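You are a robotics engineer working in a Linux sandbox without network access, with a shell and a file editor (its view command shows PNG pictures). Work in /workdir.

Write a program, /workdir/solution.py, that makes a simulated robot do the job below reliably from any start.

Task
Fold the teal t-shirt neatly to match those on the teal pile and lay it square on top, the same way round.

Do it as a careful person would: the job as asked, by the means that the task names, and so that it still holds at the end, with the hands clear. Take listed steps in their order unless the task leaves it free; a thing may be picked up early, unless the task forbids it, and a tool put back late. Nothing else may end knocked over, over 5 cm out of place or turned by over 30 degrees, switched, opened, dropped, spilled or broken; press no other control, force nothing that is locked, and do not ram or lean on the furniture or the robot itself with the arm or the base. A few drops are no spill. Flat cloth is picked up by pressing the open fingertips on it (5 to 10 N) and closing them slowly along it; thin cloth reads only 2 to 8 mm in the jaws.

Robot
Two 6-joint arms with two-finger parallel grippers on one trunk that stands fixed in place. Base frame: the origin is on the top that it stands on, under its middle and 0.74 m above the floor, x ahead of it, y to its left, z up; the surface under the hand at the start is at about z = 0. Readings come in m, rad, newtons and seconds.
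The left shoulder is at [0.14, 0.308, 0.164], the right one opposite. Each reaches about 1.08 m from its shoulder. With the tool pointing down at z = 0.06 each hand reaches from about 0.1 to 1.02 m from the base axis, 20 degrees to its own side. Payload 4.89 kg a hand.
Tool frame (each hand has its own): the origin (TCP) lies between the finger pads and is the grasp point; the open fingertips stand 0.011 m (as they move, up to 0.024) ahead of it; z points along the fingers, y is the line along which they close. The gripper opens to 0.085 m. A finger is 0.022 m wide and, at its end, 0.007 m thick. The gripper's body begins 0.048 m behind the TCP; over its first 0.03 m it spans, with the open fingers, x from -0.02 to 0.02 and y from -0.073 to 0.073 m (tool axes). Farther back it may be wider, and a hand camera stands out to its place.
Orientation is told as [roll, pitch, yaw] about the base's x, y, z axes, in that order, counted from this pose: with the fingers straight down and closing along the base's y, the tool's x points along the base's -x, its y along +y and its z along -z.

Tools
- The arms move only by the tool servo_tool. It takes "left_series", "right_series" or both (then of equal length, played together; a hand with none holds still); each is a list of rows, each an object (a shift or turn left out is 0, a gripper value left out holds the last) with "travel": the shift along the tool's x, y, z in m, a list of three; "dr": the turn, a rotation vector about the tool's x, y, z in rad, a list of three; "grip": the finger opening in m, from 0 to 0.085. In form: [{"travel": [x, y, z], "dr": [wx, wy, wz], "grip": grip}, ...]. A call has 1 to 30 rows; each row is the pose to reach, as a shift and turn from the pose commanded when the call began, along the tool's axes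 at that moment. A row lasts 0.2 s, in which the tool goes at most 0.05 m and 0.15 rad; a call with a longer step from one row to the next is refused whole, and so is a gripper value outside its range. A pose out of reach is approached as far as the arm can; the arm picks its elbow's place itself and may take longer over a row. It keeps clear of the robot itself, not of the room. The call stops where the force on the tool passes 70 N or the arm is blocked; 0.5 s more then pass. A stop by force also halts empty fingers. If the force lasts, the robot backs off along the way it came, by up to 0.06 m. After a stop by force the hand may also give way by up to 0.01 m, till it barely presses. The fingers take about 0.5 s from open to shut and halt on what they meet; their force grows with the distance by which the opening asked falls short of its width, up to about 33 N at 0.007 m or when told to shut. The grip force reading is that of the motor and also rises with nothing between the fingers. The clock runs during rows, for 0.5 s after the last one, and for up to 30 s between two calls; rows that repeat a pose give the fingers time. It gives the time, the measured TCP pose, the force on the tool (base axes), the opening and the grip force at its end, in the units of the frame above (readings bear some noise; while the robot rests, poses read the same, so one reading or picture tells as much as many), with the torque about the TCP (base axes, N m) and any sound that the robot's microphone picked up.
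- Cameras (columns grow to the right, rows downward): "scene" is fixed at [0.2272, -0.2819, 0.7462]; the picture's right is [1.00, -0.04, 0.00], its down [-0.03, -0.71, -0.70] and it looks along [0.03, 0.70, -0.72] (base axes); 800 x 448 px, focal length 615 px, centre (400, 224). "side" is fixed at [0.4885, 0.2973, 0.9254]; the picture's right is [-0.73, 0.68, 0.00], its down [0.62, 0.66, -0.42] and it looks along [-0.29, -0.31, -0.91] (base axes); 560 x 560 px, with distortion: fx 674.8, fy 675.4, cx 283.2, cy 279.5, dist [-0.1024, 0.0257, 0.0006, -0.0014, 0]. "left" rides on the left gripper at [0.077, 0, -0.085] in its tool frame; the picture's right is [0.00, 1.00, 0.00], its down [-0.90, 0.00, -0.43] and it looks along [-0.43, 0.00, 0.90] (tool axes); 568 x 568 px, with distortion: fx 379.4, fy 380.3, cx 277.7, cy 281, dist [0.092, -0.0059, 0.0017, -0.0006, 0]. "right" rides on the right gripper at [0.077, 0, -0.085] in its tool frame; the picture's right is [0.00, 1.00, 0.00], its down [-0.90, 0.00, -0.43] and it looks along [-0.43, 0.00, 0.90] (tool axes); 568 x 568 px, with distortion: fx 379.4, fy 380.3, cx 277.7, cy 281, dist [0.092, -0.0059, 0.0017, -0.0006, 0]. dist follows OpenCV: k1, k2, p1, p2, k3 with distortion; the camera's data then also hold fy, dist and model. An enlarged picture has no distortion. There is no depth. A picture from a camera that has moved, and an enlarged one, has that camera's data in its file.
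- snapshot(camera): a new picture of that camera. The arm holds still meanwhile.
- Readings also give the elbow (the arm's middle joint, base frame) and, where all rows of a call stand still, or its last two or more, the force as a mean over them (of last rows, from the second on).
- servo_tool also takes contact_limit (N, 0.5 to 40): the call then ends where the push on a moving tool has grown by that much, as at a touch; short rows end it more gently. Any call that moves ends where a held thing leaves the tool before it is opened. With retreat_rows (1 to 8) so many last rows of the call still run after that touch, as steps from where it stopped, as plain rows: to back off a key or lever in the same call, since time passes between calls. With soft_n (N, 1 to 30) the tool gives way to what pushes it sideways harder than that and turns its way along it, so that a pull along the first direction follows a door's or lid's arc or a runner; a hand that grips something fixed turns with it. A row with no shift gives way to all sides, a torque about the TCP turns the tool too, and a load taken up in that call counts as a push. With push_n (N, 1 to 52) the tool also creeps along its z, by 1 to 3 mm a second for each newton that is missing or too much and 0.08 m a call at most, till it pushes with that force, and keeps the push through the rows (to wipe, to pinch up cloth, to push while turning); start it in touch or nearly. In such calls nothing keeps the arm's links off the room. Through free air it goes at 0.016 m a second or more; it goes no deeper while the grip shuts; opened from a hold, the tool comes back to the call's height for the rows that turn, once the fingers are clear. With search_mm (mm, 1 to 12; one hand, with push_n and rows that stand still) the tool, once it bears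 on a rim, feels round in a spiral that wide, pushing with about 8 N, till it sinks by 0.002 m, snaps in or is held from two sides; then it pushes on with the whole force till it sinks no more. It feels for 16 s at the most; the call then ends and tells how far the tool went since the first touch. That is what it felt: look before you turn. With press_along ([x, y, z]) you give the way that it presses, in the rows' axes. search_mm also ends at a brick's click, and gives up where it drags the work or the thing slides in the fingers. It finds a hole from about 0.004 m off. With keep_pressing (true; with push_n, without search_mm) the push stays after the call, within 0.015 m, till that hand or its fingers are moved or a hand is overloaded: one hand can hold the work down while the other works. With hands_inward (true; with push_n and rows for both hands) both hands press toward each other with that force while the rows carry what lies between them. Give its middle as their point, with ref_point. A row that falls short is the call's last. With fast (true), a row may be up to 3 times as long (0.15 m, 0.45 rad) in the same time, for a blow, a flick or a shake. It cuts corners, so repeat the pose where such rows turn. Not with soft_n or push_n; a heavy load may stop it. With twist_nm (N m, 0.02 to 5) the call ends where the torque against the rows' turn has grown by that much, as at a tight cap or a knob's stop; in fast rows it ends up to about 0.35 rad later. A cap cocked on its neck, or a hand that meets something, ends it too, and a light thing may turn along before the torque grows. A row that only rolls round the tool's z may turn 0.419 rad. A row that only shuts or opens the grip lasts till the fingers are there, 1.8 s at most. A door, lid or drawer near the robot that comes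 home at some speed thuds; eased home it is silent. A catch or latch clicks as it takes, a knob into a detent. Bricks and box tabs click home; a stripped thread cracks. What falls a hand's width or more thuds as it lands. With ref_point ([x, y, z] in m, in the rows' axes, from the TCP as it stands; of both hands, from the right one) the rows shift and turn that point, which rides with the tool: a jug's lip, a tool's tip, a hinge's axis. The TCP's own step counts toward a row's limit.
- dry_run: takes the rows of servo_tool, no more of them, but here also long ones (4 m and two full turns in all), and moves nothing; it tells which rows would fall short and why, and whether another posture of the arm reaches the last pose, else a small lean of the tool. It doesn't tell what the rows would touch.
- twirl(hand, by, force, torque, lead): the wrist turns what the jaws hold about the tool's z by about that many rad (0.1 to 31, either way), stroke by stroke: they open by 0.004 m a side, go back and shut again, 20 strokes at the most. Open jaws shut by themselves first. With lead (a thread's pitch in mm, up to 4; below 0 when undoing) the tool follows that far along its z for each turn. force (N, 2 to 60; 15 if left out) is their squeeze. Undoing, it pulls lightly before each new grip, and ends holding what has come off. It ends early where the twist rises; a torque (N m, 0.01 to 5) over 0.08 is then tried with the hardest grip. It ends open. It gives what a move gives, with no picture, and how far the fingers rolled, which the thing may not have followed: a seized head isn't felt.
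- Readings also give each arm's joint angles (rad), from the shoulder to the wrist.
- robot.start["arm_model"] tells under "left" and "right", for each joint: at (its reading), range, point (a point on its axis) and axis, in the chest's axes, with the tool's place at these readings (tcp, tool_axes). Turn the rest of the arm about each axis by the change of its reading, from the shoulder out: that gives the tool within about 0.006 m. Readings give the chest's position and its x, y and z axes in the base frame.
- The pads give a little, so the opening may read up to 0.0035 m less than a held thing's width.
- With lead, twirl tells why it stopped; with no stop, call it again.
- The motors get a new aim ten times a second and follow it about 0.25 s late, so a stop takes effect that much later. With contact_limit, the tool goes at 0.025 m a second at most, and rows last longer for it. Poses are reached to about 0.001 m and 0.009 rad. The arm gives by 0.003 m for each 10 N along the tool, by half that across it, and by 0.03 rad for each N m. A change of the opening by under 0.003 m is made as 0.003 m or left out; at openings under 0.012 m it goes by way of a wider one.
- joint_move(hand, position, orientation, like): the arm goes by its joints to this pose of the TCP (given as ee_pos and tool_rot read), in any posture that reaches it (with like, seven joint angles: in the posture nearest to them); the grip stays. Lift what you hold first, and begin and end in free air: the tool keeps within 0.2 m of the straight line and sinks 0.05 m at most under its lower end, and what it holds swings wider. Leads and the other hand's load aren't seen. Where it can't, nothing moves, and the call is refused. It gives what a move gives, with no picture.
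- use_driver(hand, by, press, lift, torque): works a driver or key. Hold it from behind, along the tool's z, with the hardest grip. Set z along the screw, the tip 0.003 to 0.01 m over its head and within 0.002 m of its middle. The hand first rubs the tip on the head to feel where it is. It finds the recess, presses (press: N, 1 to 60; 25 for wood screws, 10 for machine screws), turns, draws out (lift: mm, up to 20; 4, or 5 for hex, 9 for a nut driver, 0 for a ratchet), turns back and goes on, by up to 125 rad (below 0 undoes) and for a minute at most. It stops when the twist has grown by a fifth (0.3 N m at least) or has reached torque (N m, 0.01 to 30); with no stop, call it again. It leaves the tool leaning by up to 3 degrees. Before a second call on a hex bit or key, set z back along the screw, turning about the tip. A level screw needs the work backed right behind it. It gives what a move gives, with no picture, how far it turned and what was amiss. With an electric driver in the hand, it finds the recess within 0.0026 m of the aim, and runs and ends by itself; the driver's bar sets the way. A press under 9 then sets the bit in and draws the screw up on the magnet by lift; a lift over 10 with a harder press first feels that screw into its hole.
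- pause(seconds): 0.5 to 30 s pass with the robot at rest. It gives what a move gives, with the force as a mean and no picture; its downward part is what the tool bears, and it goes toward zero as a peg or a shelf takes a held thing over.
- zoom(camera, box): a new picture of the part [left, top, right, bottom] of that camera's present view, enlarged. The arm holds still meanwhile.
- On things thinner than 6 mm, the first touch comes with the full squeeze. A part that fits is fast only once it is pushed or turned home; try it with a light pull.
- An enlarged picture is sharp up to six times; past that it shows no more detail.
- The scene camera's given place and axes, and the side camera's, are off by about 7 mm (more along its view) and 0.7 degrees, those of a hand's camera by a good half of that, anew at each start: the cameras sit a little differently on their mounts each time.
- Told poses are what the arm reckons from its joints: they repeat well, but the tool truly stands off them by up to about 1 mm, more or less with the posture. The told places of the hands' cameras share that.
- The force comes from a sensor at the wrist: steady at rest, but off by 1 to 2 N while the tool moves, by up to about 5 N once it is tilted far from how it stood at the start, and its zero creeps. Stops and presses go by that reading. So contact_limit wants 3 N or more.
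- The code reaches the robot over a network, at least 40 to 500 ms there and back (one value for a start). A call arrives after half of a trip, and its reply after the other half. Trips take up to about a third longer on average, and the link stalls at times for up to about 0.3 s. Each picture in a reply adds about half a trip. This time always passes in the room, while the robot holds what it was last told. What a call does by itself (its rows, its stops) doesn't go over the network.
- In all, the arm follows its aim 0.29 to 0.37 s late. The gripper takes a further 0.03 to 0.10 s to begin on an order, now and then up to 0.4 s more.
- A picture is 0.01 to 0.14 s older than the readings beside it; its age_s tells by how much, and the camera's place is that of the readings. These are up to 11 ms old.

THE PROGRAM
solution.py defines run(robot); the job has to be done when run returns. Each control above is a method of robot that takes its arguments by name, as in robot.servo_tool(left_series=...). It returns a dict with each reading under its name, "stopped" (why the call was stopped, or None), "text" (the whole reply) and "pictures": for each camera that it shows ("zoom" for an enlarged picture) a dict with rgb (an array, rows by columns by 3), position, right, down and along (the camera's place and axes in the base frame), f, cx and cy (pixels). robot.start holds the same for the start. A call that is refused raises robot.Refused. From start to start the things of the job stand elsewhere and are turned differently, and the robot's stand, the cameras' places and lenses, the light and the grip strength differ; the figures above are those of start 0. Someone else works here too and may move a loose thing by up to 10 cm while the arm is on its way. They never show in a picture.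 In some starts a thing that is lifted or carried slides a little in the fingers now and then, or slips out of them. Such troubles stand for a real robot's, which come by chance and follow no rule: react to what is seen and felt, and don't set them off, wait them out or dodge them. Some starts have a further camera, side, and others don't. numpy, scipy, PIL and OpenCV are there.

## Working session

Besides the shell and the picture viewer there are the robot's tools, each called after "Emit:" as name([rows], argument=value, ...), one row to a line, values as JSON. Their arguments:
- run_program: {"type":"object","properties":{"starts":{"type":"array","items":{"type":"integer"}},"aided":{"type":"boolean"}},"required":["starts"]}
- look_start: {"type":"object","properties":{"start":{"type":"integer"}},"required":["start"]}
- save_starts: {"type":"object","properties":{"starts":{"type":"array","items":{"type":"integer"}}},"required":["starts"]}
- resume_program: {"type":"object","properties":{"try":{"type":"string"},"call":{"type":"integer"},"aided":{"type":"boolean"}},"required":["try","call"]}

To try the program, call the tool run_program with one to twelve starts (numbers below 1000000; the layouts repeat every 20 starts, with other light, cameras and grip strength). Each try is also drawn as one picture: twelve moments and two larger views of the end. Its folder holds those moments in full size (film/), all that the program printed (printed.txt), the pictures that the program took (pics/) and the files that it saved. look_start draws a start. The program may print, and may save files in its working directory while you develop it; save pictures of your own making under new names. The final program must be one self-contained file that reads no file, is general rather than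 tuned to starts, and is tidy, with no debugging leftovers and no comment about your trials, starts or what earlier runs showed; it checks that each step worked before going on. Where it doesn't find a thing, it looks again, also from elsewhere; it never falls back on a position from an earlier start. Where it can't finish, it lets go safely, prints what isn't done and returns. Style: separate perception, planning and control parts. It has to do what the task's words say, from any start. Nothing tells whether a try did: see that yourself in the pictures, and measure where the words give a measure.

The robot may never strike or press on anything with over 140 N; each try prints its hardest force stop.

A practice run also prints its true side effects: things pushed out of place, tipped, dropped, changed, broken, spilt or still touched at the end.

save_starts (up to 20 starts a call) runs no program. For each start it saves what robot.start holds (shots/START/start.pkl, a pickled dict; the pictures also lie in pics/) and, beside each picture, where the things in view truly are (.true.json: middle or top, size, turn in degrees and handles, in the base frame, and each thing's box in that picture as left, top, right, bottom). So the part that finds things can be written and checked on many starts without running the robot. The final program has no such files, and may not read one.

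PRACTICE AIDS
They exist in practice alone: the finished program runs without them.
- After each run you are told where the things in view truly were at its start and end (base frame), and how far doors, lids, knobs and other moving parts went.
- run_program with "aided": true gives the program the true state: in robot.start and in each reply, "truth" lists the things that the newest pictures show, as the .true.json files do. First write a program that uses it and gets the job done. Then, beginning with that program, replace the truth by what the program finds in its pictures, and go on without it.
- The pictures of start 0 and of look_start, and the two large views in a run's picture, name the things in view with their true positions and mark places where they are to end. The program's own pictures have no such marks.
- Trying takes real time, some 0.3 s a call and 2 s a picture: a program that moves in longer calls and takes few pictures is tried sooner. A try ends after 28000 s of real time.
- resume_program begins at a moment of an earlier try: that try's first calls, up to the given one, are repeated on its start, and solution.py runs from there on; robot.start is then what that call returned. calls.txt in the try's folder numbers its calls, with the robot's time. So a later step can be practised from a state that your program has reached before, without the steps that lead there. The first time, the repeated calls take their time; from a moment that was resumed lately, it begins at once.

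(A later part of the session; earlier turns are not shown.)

```bash
cd /workdir; cat dev/src/kinematics.py dev/src/motion.py
```

```text
import numpy as np
from scipy.spatial.transform import Rotation

HANDS = ("left", "right")
TOOL_DOWN = np.diag([-1.0, 1.0, -1.0])
X, Y, Z, ROLL, PITCH, YAW, GRIP = range(7)
OPEN = 0.085


def unit(v):
    v = np.asarray(v, float)
    return v / np.maximum(np.linalg.norm(v, axis=-1, keepdims=True), 1e-12)


def wrap(angle):
    return (angle + np.pi) % (2 * np.pi) - np.pi


def heading(v):
    return float(np.arctan2(v[1], v[0]))


def direction(angle):
    return np.array([np.cos(angle), np.sin(angle)])


def tool_axes(angles):
    """Rotation matrices of the tool for [roll, pitch, yaw] rows."""
    return Rotation.from_euler("xyz", angles).as_matrix() @ TOOL_DOWN


def segment_gaps(a0, a1, b0, b1):
    """Shortest distances between segments; the arguments broadcast."""
    u, v, w = a1 - a0, b1 - b0, a0 - b0
    uu, vv, uv = (u * u).sum(-1) + 1e-12, (v * v).sum(-1) + 1e-12, (u * v).sum(-1)
    uw, vw = (u * w).sum(-1), (v * w).sum(-1)
    s = np.clip((uv * vw - vv * uw) / np.maximum(uu * vv - uv * uv, 1e-12), 0, 1)
    t = np.clip((uv * s + vw) / vv, 0, 1)
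    s = np.clip((uv * t - uw) / uu, 0, 1)
    return np.linalg.norm(w + s[..., None] * u - t[..., None] * v, axis=-1)


class Arm:
    """Closed-form posture of one arm (elbow up) and its outline as capsules."""

    # pedestal, shoulder, upper arm, elbow, forearm, wrist 1, 2 and 3, knuckles, fingers, camera
    RADII = np.array([0.075, 0.06, 0.055, 0.06, 0.045, 0.045, 0.045, 0.045, 0.025, 0.015, 0.025])
    HAND_PARTS = slice(5, None)

    def __init__(self, model, chest):
        points = np.array(model["point"])[[0, 1, 3, 4, 5, 6]] + chest
        across = np.array(model["axis"][1])
        self.base = points[0]
        self.side = 1.0 if self.base[1] < 0 else -1.0
        self.limits = np.array(model["range"])[[0, 1, 3, 4, 5, 6]]
        flat = points - np.outer(points @ across, across)
        self.upper, self.fore = np.linalg.norm(np.diff(flat[1:4], axis=0), axis=1)
        self.wrist = abs((points[5] - points[4]) @ model["axis"][5])
        self.offset = abs((points[5] - points[0]) @ across)
        self.tool = abs((model["tcp"] + chest - points[4]) @ model["axis"][6])

    def solve(self, poses):
        """Joint angles, the margin (rad) to limits and singularities, and capsules for each pose."""
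        axes = tool_axes(poses[:, ROLL:GRIP])
        tcp, (tx, ty, tz) = poses[:, :3], axes.transpose(2, 0, 1)
        up = np.array([0.0, 0.0, 1.0])
        hub = tcp - self.tool * tz
        rel = hub - self.base
        radius = np.hypot(rel[:, 0], rel[:, 1])
        swing = np.arctan2(rel[:, 1], rel[:, 0]) - self.side * np.arcsin(np.minimum(self.offset / radius, 1))
        out = np.c_[np.cos(swing), np.sin(swing), 0 * swing]
        inward = self.side * np.cross(up, out)
        link = unit(self.side * np.cross(tz, inward))
        knee = hub - self.wrist * link
        r, h = ((knee - self.base) * out).sum(1), knee[:, 2] - self.base[2]
        bend = (r * r + h * h - self.upper ** 2 - self.fore ** 2) / (2 * self.upper * self.fore)
        q3 = np.arccos(np.clip(bend, -1, 1))
        q2 = np.arctan2(r, h) - np.arctan2(self.fore * np.sin(q3), self.upper + self.fore * np.cos(q3))
        q4 = q2 + q3 + np.pi / 2 - np.arctan2((link * out).sum(1), link[:, 2])
        q4 = wrap(q4 - self.limits[3].mean()) + self.limits[3].mean()
        q5 = np.arccos(np.clip((tz * inward).sum(1), -1, 1))
        q6 = self.side * np.arctan2((link * ty).sum(1), -(link * tx).sum(1))
        joints = np.c_[self.side * swing, q2, q3, q4, q5, q6]
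        margin = np.minimum(joints - self.limits[:, 0], self.limits[:, 1] - joints).min(1)
        margin = np.min([margin, 4 * (0.98 - bend), np.sin(q5) - 0.25, 5 * (radius - self.offset - 0.04)], axis=0)

        hinge = np.broadcast_to(self.base, hub.shape)
        elbow = hinge + self.upper * (np.sin(q2)[:, None] * out + np.cos(q2)[:, None] * up)
        shift = self.offset * inward
        jaw = (poses[:, GRIP:] / 2 + 0.003) * ty
        knuckle = (0.038 + 0.13 * poses[:, GRIP:]) * ty
        capsules = [(hinge - 0.16 * up, hinge), (hinge, hinge + 1.1 * shift), (hinge + shift, elbow + shift),
                    (elbow + 1.1 * shift, elbow), (elbow, knee - shift), (knee - 1.1 * shift, knee),
                    (knee - 0.015 * link, hub), (hub - 0.015 * tz, tcp - 0.11 * tz),
                    (tcp - 0.075 * tz - knuckle, tcp - 0.075 * tz + knuckle), (tcp - jaw, tcp + jaw),
                    (tcp - 0.13 * tz - 0.05 * tx, tcp - 0.095 * tz + 0.08 * tx)]
        return joints, margin, np.array(capsules).transpose(1, 2, 0, 3)
from kinematics import *
from collections import namedtuple


def tip_reach(opening):
    """How far the fingertips stand ahead of the TCP at an opening."""
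    return 0.024 - 0.057 + np.sqrt(0.057 ** 2 - np.maximum(opening / 2 - 0.006, 0) ** 2)


def tips_to_tcp(tips):
    """TCP poses for poses that give the fingertips' place and lowest height."""
    poses = tips.copy()
    poses[:, :3] -= tip_reach(tips[:, GRIP:]) * tool_axes(tips[:, ROLL:GRIP])[:, :, 2]
    poses[:, Z] += 0.009 * np.abs(np.sin(tips[:, PITCH]))
    return poses


def tcp_to_tips(pose):
    return 2 * pose - tips_to_tcp(pose[None])[0]


class Route:
    """Fingertip rows for both hands. Pitch is only a wish: Cell.plan settles it."""

    FIELDS = {"z": Z, "roll": ROLL, "pitch": PITCH, "yaw": YAW, "grip": GRIP}

    def __init__(self, cell, poses):
        self.cell, self.breaks, self.surcharge = cell, {}, 0.0
        self.rows = {h: [tcp_to_tips(poses[h])] for h in HANDS}
        self.firm = {h: [1.0] for h in HANDS}
        self.load = {h: [0.0] for h in HANDS}

    def at(self, hand):
        return self.rows[hand][-1]

    def to(self, goals, rows=1, step=0.048, turn=0.3, curved=False):
        """Adds a leg. goals maps hands to dicts with any of at, FIELDS, firm (how much
        the pitch matters from there on) and load (how far cloth hangs under the fingers)."""
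        ends = {}
        for hand in HANDS:
            end, goal = self.at(hand).copy(), goals.get(hand, {})
            place = goal.get("at", ())
            end[:len(place)] = place
            for name, index in self.FIELDS.items():
                end[index] = goal.get(name, end[index])
            change = end - self.at(hand)
            rows = max(rows, np.linalg.norm(change[:3]) / step, np.linalg.norm(change[ROLL:GRIP]) / turn)
            ends[hand] = end
        rows = int(np.ceil(rows))
        for hand in HANDS:
            start, goal, pivot = self.at(hand), goals.get(hand, {}), self.cell.bases[hand]
            leg = np.linspace(start, ends[hand], rows + 1)[1:]
            if curved:
                radii = np.linspace(*(np.linalg.norm(p[:2] - pivot) for p in (start, ends[hand])), rows + 1)[1:]
                leg[:, :2] = pivot + radii[:, None] * unit(leg[:, :2] - pivot)
            self.rows[hand] += list(leg)
            firm = goal.get("firm", self.firm[hand][-1])
            self.firm[hand] += [min(firm, 1.0) if curved and goal else firm] * (rows - 1) + [firm]
            self.load[hand] += [goal.get("load", self.load[hand][-1])] * rows
        return self

    def pause_here(self, watch=(), **options):
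        """Ends a piece, which is to be played with these options of servo_tool;
        watch names the hands that are then about to pinch."""
        self.breaks[len(self.rows["left"]) - 1] = options, tuple(watch)
        return self


Piece = namedtuple("Piece", "poses options watch")


class Plan:
    def __init__(self, poses, breaks, cost, margin):
        self.cost, self.margin = cost, margin
        cuts = sorted({0, *breaks, len(poses["left"]) - 1})
        self.pieces = [Piece({h: poses[h][a + 1:b + 1] for h in HANDS}, *breaks.get(b, ({}, ())))
                       for a, b in zip(cuts, cuts[1:])]


class Cell:
    """The two arms, the camera mast between them, the table top and the wall."""

    MAST = np.array([[[0.0, 0.0, 0.0], [0.03, 0.0, 0.1]], [[0.01, 0.0, 0.12], [-0.25, 0.0, 1.0]]])
    MAST_RADII = np.array([0.05, 0.025])
    LAMP_HEIGHT = 1.1
    PITCHES = np.arange(-12, 13) * 0.1
    COMFORT = 0.025
    KEEP_OUT = np.repeat([0.025, 0.01], [5, 6])

    def __init__(self, start, wall):
        chest = np.array(start["chest position"])
        self.arms = {h: Arm(start["arm_model"][h], chest) for h in HANDS}
        self.bases = {h: self.arms[h].base[:2] for h in HANDS}
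        self.wall = wall

    def margins(self, hand, poses, load):
        """Room (m) that one arm has to its limits and the fixed things, and its capsules."""
        arm = self.arms[hand]
        joints, slack, ends = arm.solve(poses)
        radii, part = Arm.RADII, Arm.HAND_PARTS
        wrist_turn = arm.side * (joints[:, 0] * arm.side - poses[:, YAW])
        room = [0.15 * slack, 0.15 * (arm.limits[5, 1] + 0.5 - np.abs(wrist_turn)),
                (self.wall - ends[..., X].max(0) - radii).min(1),
                (self.LAMP_HEIGHT - ends[..., Z].max(0) - radii).min(1),
                (ends[..., Z].min(0) - radii)[:, [5, 6, 7, 8, 10]].min(1)]
        gaps = segment_gaps(ends[0, :, 2:, None], ends[1, :, 2:, None], self.MAST[:, 0], self.MAST[:, 1])
        room.append((gaps - radii[2:, None] - self.MAST_RADII).min((1, 2)))
        gaps = segment_gaps(ends[0, :, 6:, None], ends[1, :, 6:, None], ends[0, :, None, :3], ends[1, :, None, :3])
        room.append((gaps - radii[6:, None] - radii[:3]).min((1, 2)) + 0.01)
        gaps = segment_gaps(ends[0, :, 8:], ends[1, :, 8:], ends[0, :, 4:5], ends[1, :, 4:5])
        room.append((gaps - radii[8:] - radii[4]).min(1))
        bottom = poses[:, :3] - np.minimum(load, poses[:, Z])[:, None] * (0, 0, 1)
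        gaps = segment_gaps(poses[:, None, :3], bottom[:, None], ends[0, :, :3], ends[1, :, :3])
        room.append((gaps - radii[:3]).min(1))
        return np.min(room, axis=0), ends

    @staticmethod
    def between(ends, others):
        """Room between the outer parts of one arm and the whole of the other."""
        gaps = segment_gaps(ends[0, ..., 4:, None, :], ends[1, ..., 4:, None, :],
                            others[0, ..., None, :, :], others[1, ..., None, :, :])
        return (gaps - Arm.RADII[4:, None] - Arm.RADII - Cell.KEEP_OUT).min((-1, -2))

    def _smoothest(self, cost, start, limit):
        """Cheapest run of pitches through a rows-by-pitches cost table."""
        change = np.abs(self.PITCHES[:, None] - self.PITCHES)
        moving = np.where(change < limit, 0.5 * change + 20 * change ** 2, 1e6)
        total, back = 300 * (self.PITCHES - start) ** 2, []
        for row in cost[1:]:
            options = total + moving
            back.append(options.argmin(1))
            total = options.min(1) + row
        run = [total.argmin()]
        for pointers in back[::-1]:
            run.append(pointers[run[-1]])
        return np.array(run[::-1]), total.min()

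    def plan(self, route):
        """Picks each row's pitch so that both arms have room."""
        count, tables = len(self.PITCHES), {}
        for hand in HANDS:
            tips = np.array(route.rows[hand])
            grid = np.repeat(tips[:, None], count, 1)
            grid[..., PITCH] = self.PITCHES
            room, ends = self.margins(hand, tips_to_tcp(grid.reshape(-1, 7)), np.repeat(route.load[hand], count))
            wish = np.array(route.firm[hand])[:, None] * (self.PITCHES - tips[:, PITCH:YAW]) ** 2
            tables[hand] = tips, room.reshape(-1, count), ends.reshape(2, len(tips), count, -1, 3), wish
        runs, costs, rooms, poses = {}, {}, {}, {}
        for hand, other in (HANDS, HANDS[::-1], HANDS, HANDS[::-1]):
            tips, room, ends, wish = tables[hand]
            index = np.arange(len(tips))
            if other in runs:
                others = tables[other][2][:, index, runs[other], None]
                room = np.minimum(room, np.minimum(self.between(ends, others), self.between(others, ends)))
            penalty = 1.5 * (np.maximum(self.COMFORT - room, 0) / 0.01) ** 2 + 3000 * np.maximum(-room, 0)
            runs[hand], costs[hand] = self._smoothest(wish + penalty, tips[0, PITCH], 0.25)
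            rooms[hand] = room[index, runs[hand]]
        for hand in HANDS:
            tips = tables[hand][0]
            tips[1:, PITCH] = self.PITCHES[runs[hand][1:]]
            poses[hand] = tips_to_tcp(tips)
        margin = min(rooms[h][1:].min() - min(rooms[h][0], 0) for h in HANDS)
        return Plan(poses, route.breaks, sum(costs.values()) + 0.3 * len(poses["left"]) + route.surcharge, margin)

    def yaw_choices(self, hand, place, jaw_angle):
        """The two yaws that close the jaws along a direction and suit the wrist at a place."""
        natural = heading(np.asarray(place[:2]) - self.bases[hand]) - 0.3 * self.arms[hand].side
        return [natural + wrap(jaw_angle + turn - natural) for turn in (-np.pi / 2, np.pi / 2)]


class Driver:
    """Plays rows of TCP poses and keeps track of what was commanded."""

    def __init__(self, robot):
        self.robot, self.reading = robot, robot.start
        self.poses = {h: self.measured(h) for h in HANDS}

    def measured(self, hand, yaw_near=0.0):
        roll, pitch, yaw = self.reading[hand + "_tool_rot"]
        return np.r_[self.reading[hand + "_ee_pos"], roll, pitch, yaw_near + wrap(yaw - yaw_near),
                     min(self.reading[hand + "_opening"], OPEN)]

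    def opening(self, hand):
        return self.reading[hand + "_opening"]

    def force(self, hand):
        return np.array(self.reading[hand + "_contact_force"])

    def play(self, piece, **options):
        """Returns why the move ended early, or None."""
        both = np.stack([np.vstack([self.poses[h], piece[h]]) for h in HANDS], 1)
        rows = [both[0]]
        for a, b in zip(both, both[1:]):
            limit = 1.0 if options else 3.0
            need = max(np.linalg.norm((b - a)[:, :3], axis=1).max() / 0.049,
                       np.abs((b - a)[:, ROLL:GRIP]).sum(1).max() / 0.148) / limit
            rows += list(np.linspace(a, b, int(need) + 2)[1:])
        calls = -(-(len(rows) - 1) // 30)
        for part in np.array_split(np.array(rows[1:]), calls):
            trouble = self._call({h: part[:, i] for i, h in enumerate(HANDS)}, options)
            if trouble:
                return trouble
        return None

    def _call(self, piece, options):
        arguments = dict(options)
        for hand in HANDS:
            path = np.vstack([self.poses[hand], piece[hand]])
            steps = np.diff(path, axis=0)
            if np.abs(steps).max() < 1e-7 and (hand == "left" or "left_series" in arguments):
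                continue
            axes = tool_axes(path[:, ROLL:GRIP])
            travel = (path[1:, :3] - path[0, :3]) @ axes[0]
            turns = Rotation.from_matrix(axes[0].T @ axes[1:]).as_rotvec()
            series = [{"travel": t.tolist(), "dr": r.tolist()} for t, r in zip(travel, turns)]
            for row, grip, step in zip(series, path[1:, GRIP], steps[:, GRIP]):
                if abs(step) > 1e-6:
                    row["grip"] = float(np.clip(grip, 0, OPEN))
            arguments[hand + "_series"] = series
            if np.linalg.norm(steps[:, :3], axis=1).max() > 0.0495 or np.abs(steps[:, ROLL:GRIP]).sum(1).max() > 0.149:
                arguments["fast"] = True
        self.reading = self.robot.servo_tool(**arguments)
        trouble = self.reading["stopped"]
        for hand in HANDS:
            goal = piece[hand][-1]
            now = self.measured(hand, goal[YAW])
            short = hand + " hand out of reach" in self.reading["text"] and (
                np.linalg.norm((now - goal)[:3]) > 0.006 or np.abs(now - goal)[ROLL:GRIP].max() > 0.04)
            if self.reading["stopped"] or short or "push_n" in options:
                now[GRIP] = goal[GRIP] if not self.reading["stopped"] else now[GRIP] * (now[GRIP] > 0.025)
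                goal = now
            if short and not trouble:
                trouble = hand + " hand fell short"
            self.poses[hand] = goal.copy()
        return trouble
```

```bash
cd /workdir; cat dev/src/vision.py dev/src/shapes.py
```

```text
from kinematics import *
import cv2
from scipy import ndimage, optimize


class View:
    """A picture with its camera; offset corrects the camera's mounting (shift, turn in its own axes)."""

    def __init__(self, picture, offset=np.zeros(6)):
        self.picture, self.rgb = picture, picture["rgb"]
        told = np.array([picture["right"], picture["down"], picture["along"]], float).T
        self.origin = np.array(picture["position"]) + told @ offset[:3]
        self.axes = told @ Rotation.from_rotvec(offset[3:]).as_matrix()
        self.matrix = np.array([[picture["f"], 0, picture["cx"]],
                                [0, picture.get("fy", picture["f"]), picture["cy"]], [0, 0, 1.0]])
        self.distortion = np.array(picture.get("dist", np.zeros(5)), float)

    def project(self, points):
        local = (points - self.origin) @ self.axes
        depth = np.maximum(local[..., 2], 1e-3)
        u, v = np.clip(local[..., 0] / depth, -2, 2), np.clip(local[..., 1] / depth, -2, 2)
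        k1, k2, p1, p2, _ = self.distortion
        r2 = u * u + v * v
        gain = 1 + k1 * r2 + k2 * r2 * r2
        u, v = (u * gain + 2 * p1 * u * v + p2 * (r2 + 2 * u * u), v * gain + 2 * p2 * u * v + p1 * (r2 + 2 * v * v))
        return np.stack([u, v], -1) * np.diag(self.matrix)[:2] + self.matrix[:2, 2]

    def rays(self, pixels):
        flat = cv2.undistortPoints(np.asarray(pixels, float).reshape(-1, 1, 2), self.matrix, self.distortion)[:, 0]
        return unit(np.c_[flat, np.ones(len(flat))] @ self.axes.T)

    def on_plane(self, pixels, z):
        rays = self.rays(pixels)
        return (self.origin + rays * ((z - self.origin[Z]) / rays[:, Z:]))[:, :2]


class TopMap:
    """A view redrawn on a level plane: rows run along the base's x, columns along its y."""

    def __init__(self, view, z, low=(-0.1, -0.8), high=(0.9, 0.9), cell=0.002):
        self.view, self.z, self.low, self.cell = view, z, np.array(low, float), cell
        xs, ys = np.meshgrid(np.arange(low[0], high[0], cell), np.arange(low[1], high[1], cell), indexing="ij")
        self.places = np.stack([xs, ys], -1)
        self.pixels = view.project(np.stack([xs, ys, np.full_like(xs, z)], -1)).astype(np.float32)
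        self.rgb = self.redraw(view.rgb)
        self.seen = self.redraw(unblocked(view.rgb).astype(np.uint8) * 255) > 250

    def redraw(self, image):
        return cv2.remap(image, self.pixels[..., 0], self.pixels[..., 1], cv2.INTER_LINEAR)

    def index(self, places):
        return (np.asarray(places) - self.low) / self.cell

    def sample(self, field, places, order=1):
        return ndimage.map_coordinates(field, np.moveaxis(self.index(places), -1, 0), order=order, mode="nearest")


def unblocked(rgb):
    """Pixels of a hand camera that its open fingers leave free."""
    rows, columns = np.indices(rgb.shape[:2]) / rgb.shape[0]
    return ~((rows > 0.595) & (np.abs(columns - 0.49) > 0.215)) & (rows < 0.93)


def tealness(rgb):
    red, green, blue = np.moveaxis(cv2.GaussianBlur(rgb, (0, 0), 0.7).astype(np.float32), -1, 0)
    score = (np.minimum(green, 1.25 * blue) - red) / (green + red + 10)
    return np.where(blue < 1.12 * green + 2, score, 0)


def table_edges(view):
    """Where the table ends: x of the wall and y of its left edge (None where not seen)."""
    top = TopMap(view, 0.0, (0.2, -0.4), (0.9, 0.9))
    shade = np.log(top.rgb.astype(np.float32) + 10)
    usable = top.seen & ~ndimage.binary_dilation(tealness(top.rgb) > 0.1, iterations=10)
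    xs, ys = top.places[:, 0, X], top.places[0, :, Y]

    def first_line(axis, along, allowed, least):
        change = np.abs(ndimage.gaussian_filter1d(shade, 1.5, axis=axis, order=1)).sum(-1)
        valid = ndimage.binary_erosion(usable & allowed, iterations=5)
        profile = np.array([np.percentile(c[v], 30) if v.sum() > 30 else 0
                            for c, v in zip(np.moveaxis(change, axis, 0), np.moveaxis(valid, axis, 0))])
        if profile.max() < least:
            return None
        return float(along[np.argmax(profile > 0.6 * profile.max())])

    wall = first_line(0, xs, (xs[:, None] > 0.5) & (ys < 0.45), 0.03)
    left = first_line(1, ys, (xs[:, None] < (wall or 0.6) - 0.02) & (ys > 0.35), 0.05)
    return wall, left
from vision import *

# One half of the flat shirt: (u, d) is how far a point lies to the side of and below the collar.
HALF_WIDTH, LENGTH = 0.177, 0.47
TIP, HEM = (0.273, 0.112), (0.173, LENGTH)
NECKLINE = [(0.0, 0.01), (0.035, 0.007), (0.055, 0.0), (0.077, 0.017)]
SLEEVE = [(0.163, 0.045), TIP, (0.22, 0.205), (0.181, 0.198)]
COLLAR = [(-u, d) for u, d in NECKLINE[:0:-1]] + NECKLINE
FLANK = [(0.179, 0.36), HEM, (0.0, LENGTH)]
HALF_SHIRT = np.array(NECKLINE + SLEEVE + FLANK)
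FOLDED = np.array([0.208, 0.238])
PILE_HEIGHT = 0.04


def mirrored(points):
    return np.array(points)[::-1] * (-1, 1)


def traced(corners, spacing=0.008):
    """Evenly spaced points along a part of an outline that runs anticlockwise in (u, d)."""
    corners = np.array(corners, float)
    run = np.r_[0, np.cumsum(np.linalg.norm(np.diff(corners, axis=0), axis=1))]
    at = np.arange(spacing / 2, run[-1], spacing)
    return np.c_[np.interp(at, run, corners[:, 0]), np.interp(at, run, corners[:, 1])]


class Placement:
    """Where a shape lies: its origin and the heading of its d axis; u points to the left of that."""

    def __init__(self, origin, angle, score=1.0):
        self.origin, self.angle, self.score = np.array(origin, float), float(wrap(angle)), score
        self.axes = np.array([direction(angle + np.pi / 2), direction(angle)])

    def world(self, points):
        return self.origin + np.asarray(points, float) @ self.axes

    def local(self, places):
        return (np.asarray(places) - self.origin) @ self.axes.T


class Blob:
    """One patch of teal cloth in a top map."""

    def __init__(self, top, mask):
        self.top, self.mask = top, mask
        self.area = mask.sum() * top.cell ** 2
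        self.centre = top.places[mask].mean(0)
        self.tealness = np.median(tealness(top.rgb)[mask])
        inner, outer = (cv2.distanceTransform(m.astype(np.uint8), cv2.DIST_L2, 5) for m in (mask, ~mask))
        self.depth = cv2.GaussianBlur(np.where(mask, inner - 0.5, 0.5 - outer) * top.cell, (0, 0), 1.0)
        contours = cv2.findContours(mask.astype(np.uint8), cv2.RETR_EXTERNAL, cv2.CHAIN_APPROX_NONE)[0]
        self.contour = max(contours, key=len)[:, 0, ::-1] * top.cell + top.low
        self.cut_off = (ndimage.binary_dilation(mask, iterations=2) & ~top.seen).sum() * top.cell

    def inside(self, places):
        """Signed distance from the outline, positive on the cloth."""
        return self.top.sample(self.depth, places)

    def surroundings(self, margin):
        """Eight places round the blob."""
        ways = direction(np.arange(8) * np.pi / 4).T
        return self.contour[(self.contour @ ways.T).argmax(0)] + margin * ways

    def hull(self):
        corners = cv2.convexHull(np.int32(np.round(self.top.index(self.contour)))[:, ::-1].copy())
        return Blob(self.top, cv2.fillConvexPoly(np.zeros(self.mask.shape, np.uint8), corners, 1) > 0)

    def printed(self):
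        """Places where the white print shows."""
        brightness = self.top.rgb[..., 0].astype(np.float32)
        return self.top.places[(self.depth > 0.008) & (brightness > 1.9 * np.median(brightness[self.mask]))]

    def shows_print(self):
        return len(self.printed()) * self.top.cell ** 2 > 0.0006

    def fit(self, points, near=None):
        """Lays a traced outline onto this one, anywhere or starting from the placement near."""
        tangents = unit(np.gradient(points, axis=0))
        inward = tangents[:, ::-1] * (-1, 1)
        probes, wanted = np.vstack([points, points + 0.012 * inward]), np.repeat([0, 0.011], len(points))

        def errors(pose):
            turn = pose[..., 2, None]
            u, d = probes.T
            places = np.stack([d * np.cos(turn) - u * np.sin(turn), d * np.sin(turn) + u * np.cos(turn)], -1)
            return self.inside(places + pose[..., None, :2]) - wanted

        guesses = np.array([[*near.origin, near.angle]]) if near else self._guesses(points, tangents)
        guesses = guesses[np.argsort(np.minimum(np.abs(errors(guesses)), 0.02).sum(1))[:12]]
        poses = np.array([optimize.least_squares(errors, guess, loss="cauchy", f_scale=0.004, x_scale=(1, 1, 5),
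                                                 max_nfev=25).x for guess in guesses])
        scores = np.exp(-(errors(poses) / 0.007) ** 2).mean(1)
        best = poses[scores.argmax()]
        return Placement(best[:2], best[2], float(scores.max()))

    def _guesses(self, points, tangents):
        places = self.contour[::3]
        along = np.roll(self.contour, -5, 0)[::3] - np.roll(self.contour, 5, 0)[::3]
        guesses = []
        for index in np.linspace(2, len(points) - 3, 8).astype(int):
            (u, d), slope = points[index], heading(tangents[index, ::-1])
            for turn in np.arctan2(along[:, Y], along[:, X]) - slope + np.array([[0], [np.pi]]):
                shift = np.c_[d * np.cos(turn) - u * np.sin(turn), d * np.sin(turn) + u * np.cos(turn)]
                guesses.append(np.c_[places - shift, turn])
        return np.vstack(guesses)

    def edge(self, starts, way, reach=0.2):
        """How far one gets from places on the cloth along a direction before leaving it."""
        steps = np.arange(0, reach, 0.001)
        depth = self.inside(np.asarray(starts)[..., None, :] + steps[:, None] * way)
        return steps[np.argmax(np.concatenate([depth[..., :-1] < 0, depth[..., :1] < 1], -1), -1)]

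    def tips(self):
        """Corners of the outline as (place, outward heading), the most protruding first."""
        span = int(0.045 / self.top.cell / 1.1)
        middles = (np.roll(self.contour, span, 0) + np.roll(self.contour, -span, 0)) / 2
        sharpness = np.linalg.norm(self.contour - middles, axis=1) * (self.inside(middles) > 0)
        worth = np.linalg.norm(self.contour - self.centre, axis=1) + 2 * sharpness
        peaks = np.flatnonzero((worth == ndimage.maximum_filter1d(worth, 2 * span, mode="wrap")) & (sharpness > 0.008))
        return [(self.contour[i], heading(self.contour[i] - middles[i])) for i in peaks[np.argsort(-worth[peaks])]]


def teal_blobs(view, z, without=None):
    """Teal patches at a height, the largest first; without is a polygon to leave out."""
    top = TopMap(view, z)
    teal = tealness(top.rgb)
    mask = ((teal > 0.5 * np.median(teal[teal > 0.08]) if (teal > 0.08).any() else teal > 1) & top.seen).astype(np.uint8)
    if without is not None:
        cv2.fillConvexPoly(mask, np.int32(np.round(top.index(without)))[:, ::-1], 0)
    mask = cv2.medianBlur(mask, 3)
    mask = cv2.morphologyEx(mask, cv2.MORPH_CLOSE, cv2.getStructuringElement(cv2.MORPH_ELLIPSE, (11, 11)))
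    labels, count = ndimage.label(ndimage.binary_fill_holes(mask))
    sizes = np.bincount(labels.ravel(), minlength=count + 1)[1:] * top.cell ** 2
    return [Blob(top, labels == i + 1) for i in np.argsort(-sizes) if sizes[i] > 0.003]


def rectangle(size, margin=0.0):
    return np.array([[-1, -1], [1, -1], [1, 1], [-1, 1]]) * (np.array(size) / 2 + margin)


def bounding_box(blob, angle):
    """The tightest rectangle round a blob, its d axis near a heading: (placement of its middle, size)."""
    middle, _, degrees = cv2.minAreaRect(blob.contour.astype(np.float32))
    angle += wrap(4 * (np.radians(degrees) - angle)) / 4
    box = Placement(middle, angle)
    size = np.ptp(box.local(blob.contour), axis=0)
    box.score = blob.area / size.prod()
    return box, size


def find_folded(blob):
    """Placement of a folded shirt lying face up: the origin in its middle, d pointing away from the collar."""
    hull = blob.hull()
    box, size = bounding_box(hull, 0.0)
    if not blob.shows_print() or np.abs(size - FOLDED.mean()).max() > 0.07:
        return None
    ink = box.local(blob.printed()).mean(0)
    box, size = bounding_box(hull, box.angle + heading(ink[::-1]))
    box.score = min(box.score, blob.area / hull.area)
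    return box


def flat_tips(blob, other):
    """Tips of a blob, those first that a view from elsewhere shows in the same place: they lie on the table."""
    others = np.array([place for place, _ in other.tips()]).reshape(-1, 2)

    def worth(tip):
        parallax = np.linalg.norm(others - tip[0], axis=1).min(initial=0.05)
        return np.linalg.norm(tip[0] - blob.centre) - 2 * max(parallax - 0.01, 0)

    return sorted(blob.tips(), key=worth, reverse=True)


def sided(points, side):
    return np.array(points) if side > 0 else mirrored(points)


def find_sleeve(blob):
    """Placement of a shirt whose collar and one sleeve lie open, and that sleeve's side."""
    fits = {side: blob.fit(traced(sided(COLLAR + SLEEVE, side), 0.006)) for side in (1, -1)}
    side = max(fits, key=lambda s: fits[s].score)
    return fits[side], side


class OpenSide:
    """A shirt with one whole side spread out: its placements as told by collar, sleeve and hem corner."""

    def __init__(self, blob, side):
        self.side = side
        self.whole = blob.fit(traced(sided(COLLAR + SLEEVE + FLANK, side)))
        self.collar, self.sleeve, self.hem = (
            blob.fit(traced(sided(part, side), 0.004), self.whole)
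            for part in (COLLAR + [SLEEVE[0]], [(0.195, 0.065), TIP, (0.226, 0.195)], FLANK[:2] + [(0.09, LENGTH)]))
        self.span = np.linalg.norm(self.sleeve.world(np.multiply(TIP, (side, 1)))
                                   - self.hem.world(np.multiply(HEM, (side, 1))))
        self.found = (self.whole.score > 0.38 and min(self.sleeve.score, self.hem.score) > 0.7
                      and 0.3 < self.span < 0.41)


def corner_marks(blob, tip, angle):
    """How square a corner is, how plainly a seam shows along either edge, and how creased it is."""
    corner = blob.fit(traced([(0, 0.05), (0, 0), (0.05, 0)], 0.004), Placement(tip, angle + 0.75 * np.pi))
    steps = np.arange(-0.01, 0.07, 0.001)
    places = corner.world(np.stack(np.meshgrid(steps, steps, indexing="ij"), -1))
    pixels = blob.top.view.project(np.dstack([places, np.full(places.shape[:2], blob.top.z)])).astype(np.float32)
    patch = cv2.remap(blob.top.view.rgb, pixels[..., 0], pixels[..., 1], cv2.INTER_LINEAR)
    shade = np.log(patch[..., 1:].mean(-1) + 5)
    dip = ndimage.gaussian_filter(shade, 3.5) - ndimage.gaussian_filter(shade, 0.8)
    return (corner.score, dip[35:62, 20:32].mean(0).max(), dip[20:32, 35:62].mean(1).max(),
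            np.percentile(np.abs(dip[32:62, 32:62]), 97))


def corner_lies_open(blob, tip, angle):
    """Whether a tip is a single, untwisted corner: its hem seam then shows on its right."""
    score, seam, other, creases = corner_marks(blob, tip, angle)
    return score > 0.92 and seam > max(1.6 * other, 1.1 * creases)


def far_crease(blob, shirt):
    """Placement on the folded edge opposite an open side, if the shirt is neatly folded there."""
    whole, depths = shirt.whole, np.linspace(0.07, LENGTH - 0.05, 15)
    reach = blob.edge(whole.world(np.c_[0 * depths, depths]), -whole.axes[0], 0.3)
    slope, first = np.polyfit(depths, reach, 1)
    crease = Placement(whole.world((-first, 0)), whole.angle - np.arctan(slope))
    collar, corner = crease.local(shirt.collar.origin), crease.local(shirt.hem.world(HEM))
    hem = blob.edge(crease.world([(u, 0.3) for u in np.linspace(0.025, corner[0] - 0.025, 9)]), crease.axes[1], 0.3)
    errors = np.array([np.abs(reach - first - slope * depths).max(), collar[0] - FOLDED[0] / 2,
                       corner[0] - FOLDED[0] / 2 - HEM[0], corner[1] - collar[1] - LENGTH, np.ptp(hem)])
    print("crease", np.round(errors, 3), file=open("log.txt", "a"))
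    return crease if shirt.collar.score > 0.7 and (np.abs(errors) < (0.015, 0.025, 0.04, 0.045, 0.045)).all() else None


def is_strip(box, size):
    return box.score > 0.84 and (np.abs(size - (FOLDED[0] + 0.008, LENGTH + 0.005)) < (0.028, 0.04)).all()


def is_packet(box, size):
    return box.score > 0.84 and (np.abs(size - FOLDED - 0.008) < 0.028).all()


def hem_corners(blob, box, size):
    """The corners at the hem's end of a strip, in the axes of its box."""
    corners = []
    for side in (1, -1):
        u = side * blob.edge(box.world((0, size[1] / 2 - 0.05)), side * box.axes[0])
        corners.append(np.array([u, blob.edge(box.world((u - 0.03 * side, 0)), box.axes[1], 0.3)]))
    return corners


def collar_edge(blob, box, u):
    """How far the edge at a packet's collar end lies from its middle, u to either side."""
    return blob.edge(box.world([(u, 0), (-u, 0)]), -box.axes[1]).mean()


def mismatch(blob, view, place):
    """Share of the surroundings of a place in which a close view contradicts a blob."""
    top = TopMap(view, blob.top.z, place - 0.09, place + 0.09, 0.003)
    depth = blob.inside(top.places)
    clear = top.seen & (top.pixels[..., 1] < 0.5 * len(view.rgb)) & (np.abs(depth) > 0.015)
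    return ((tealness(top.rgb) > 0.5 * blob.tealness) != (depth > 0))[clear].sum() / (clear.sum() + 50)
```

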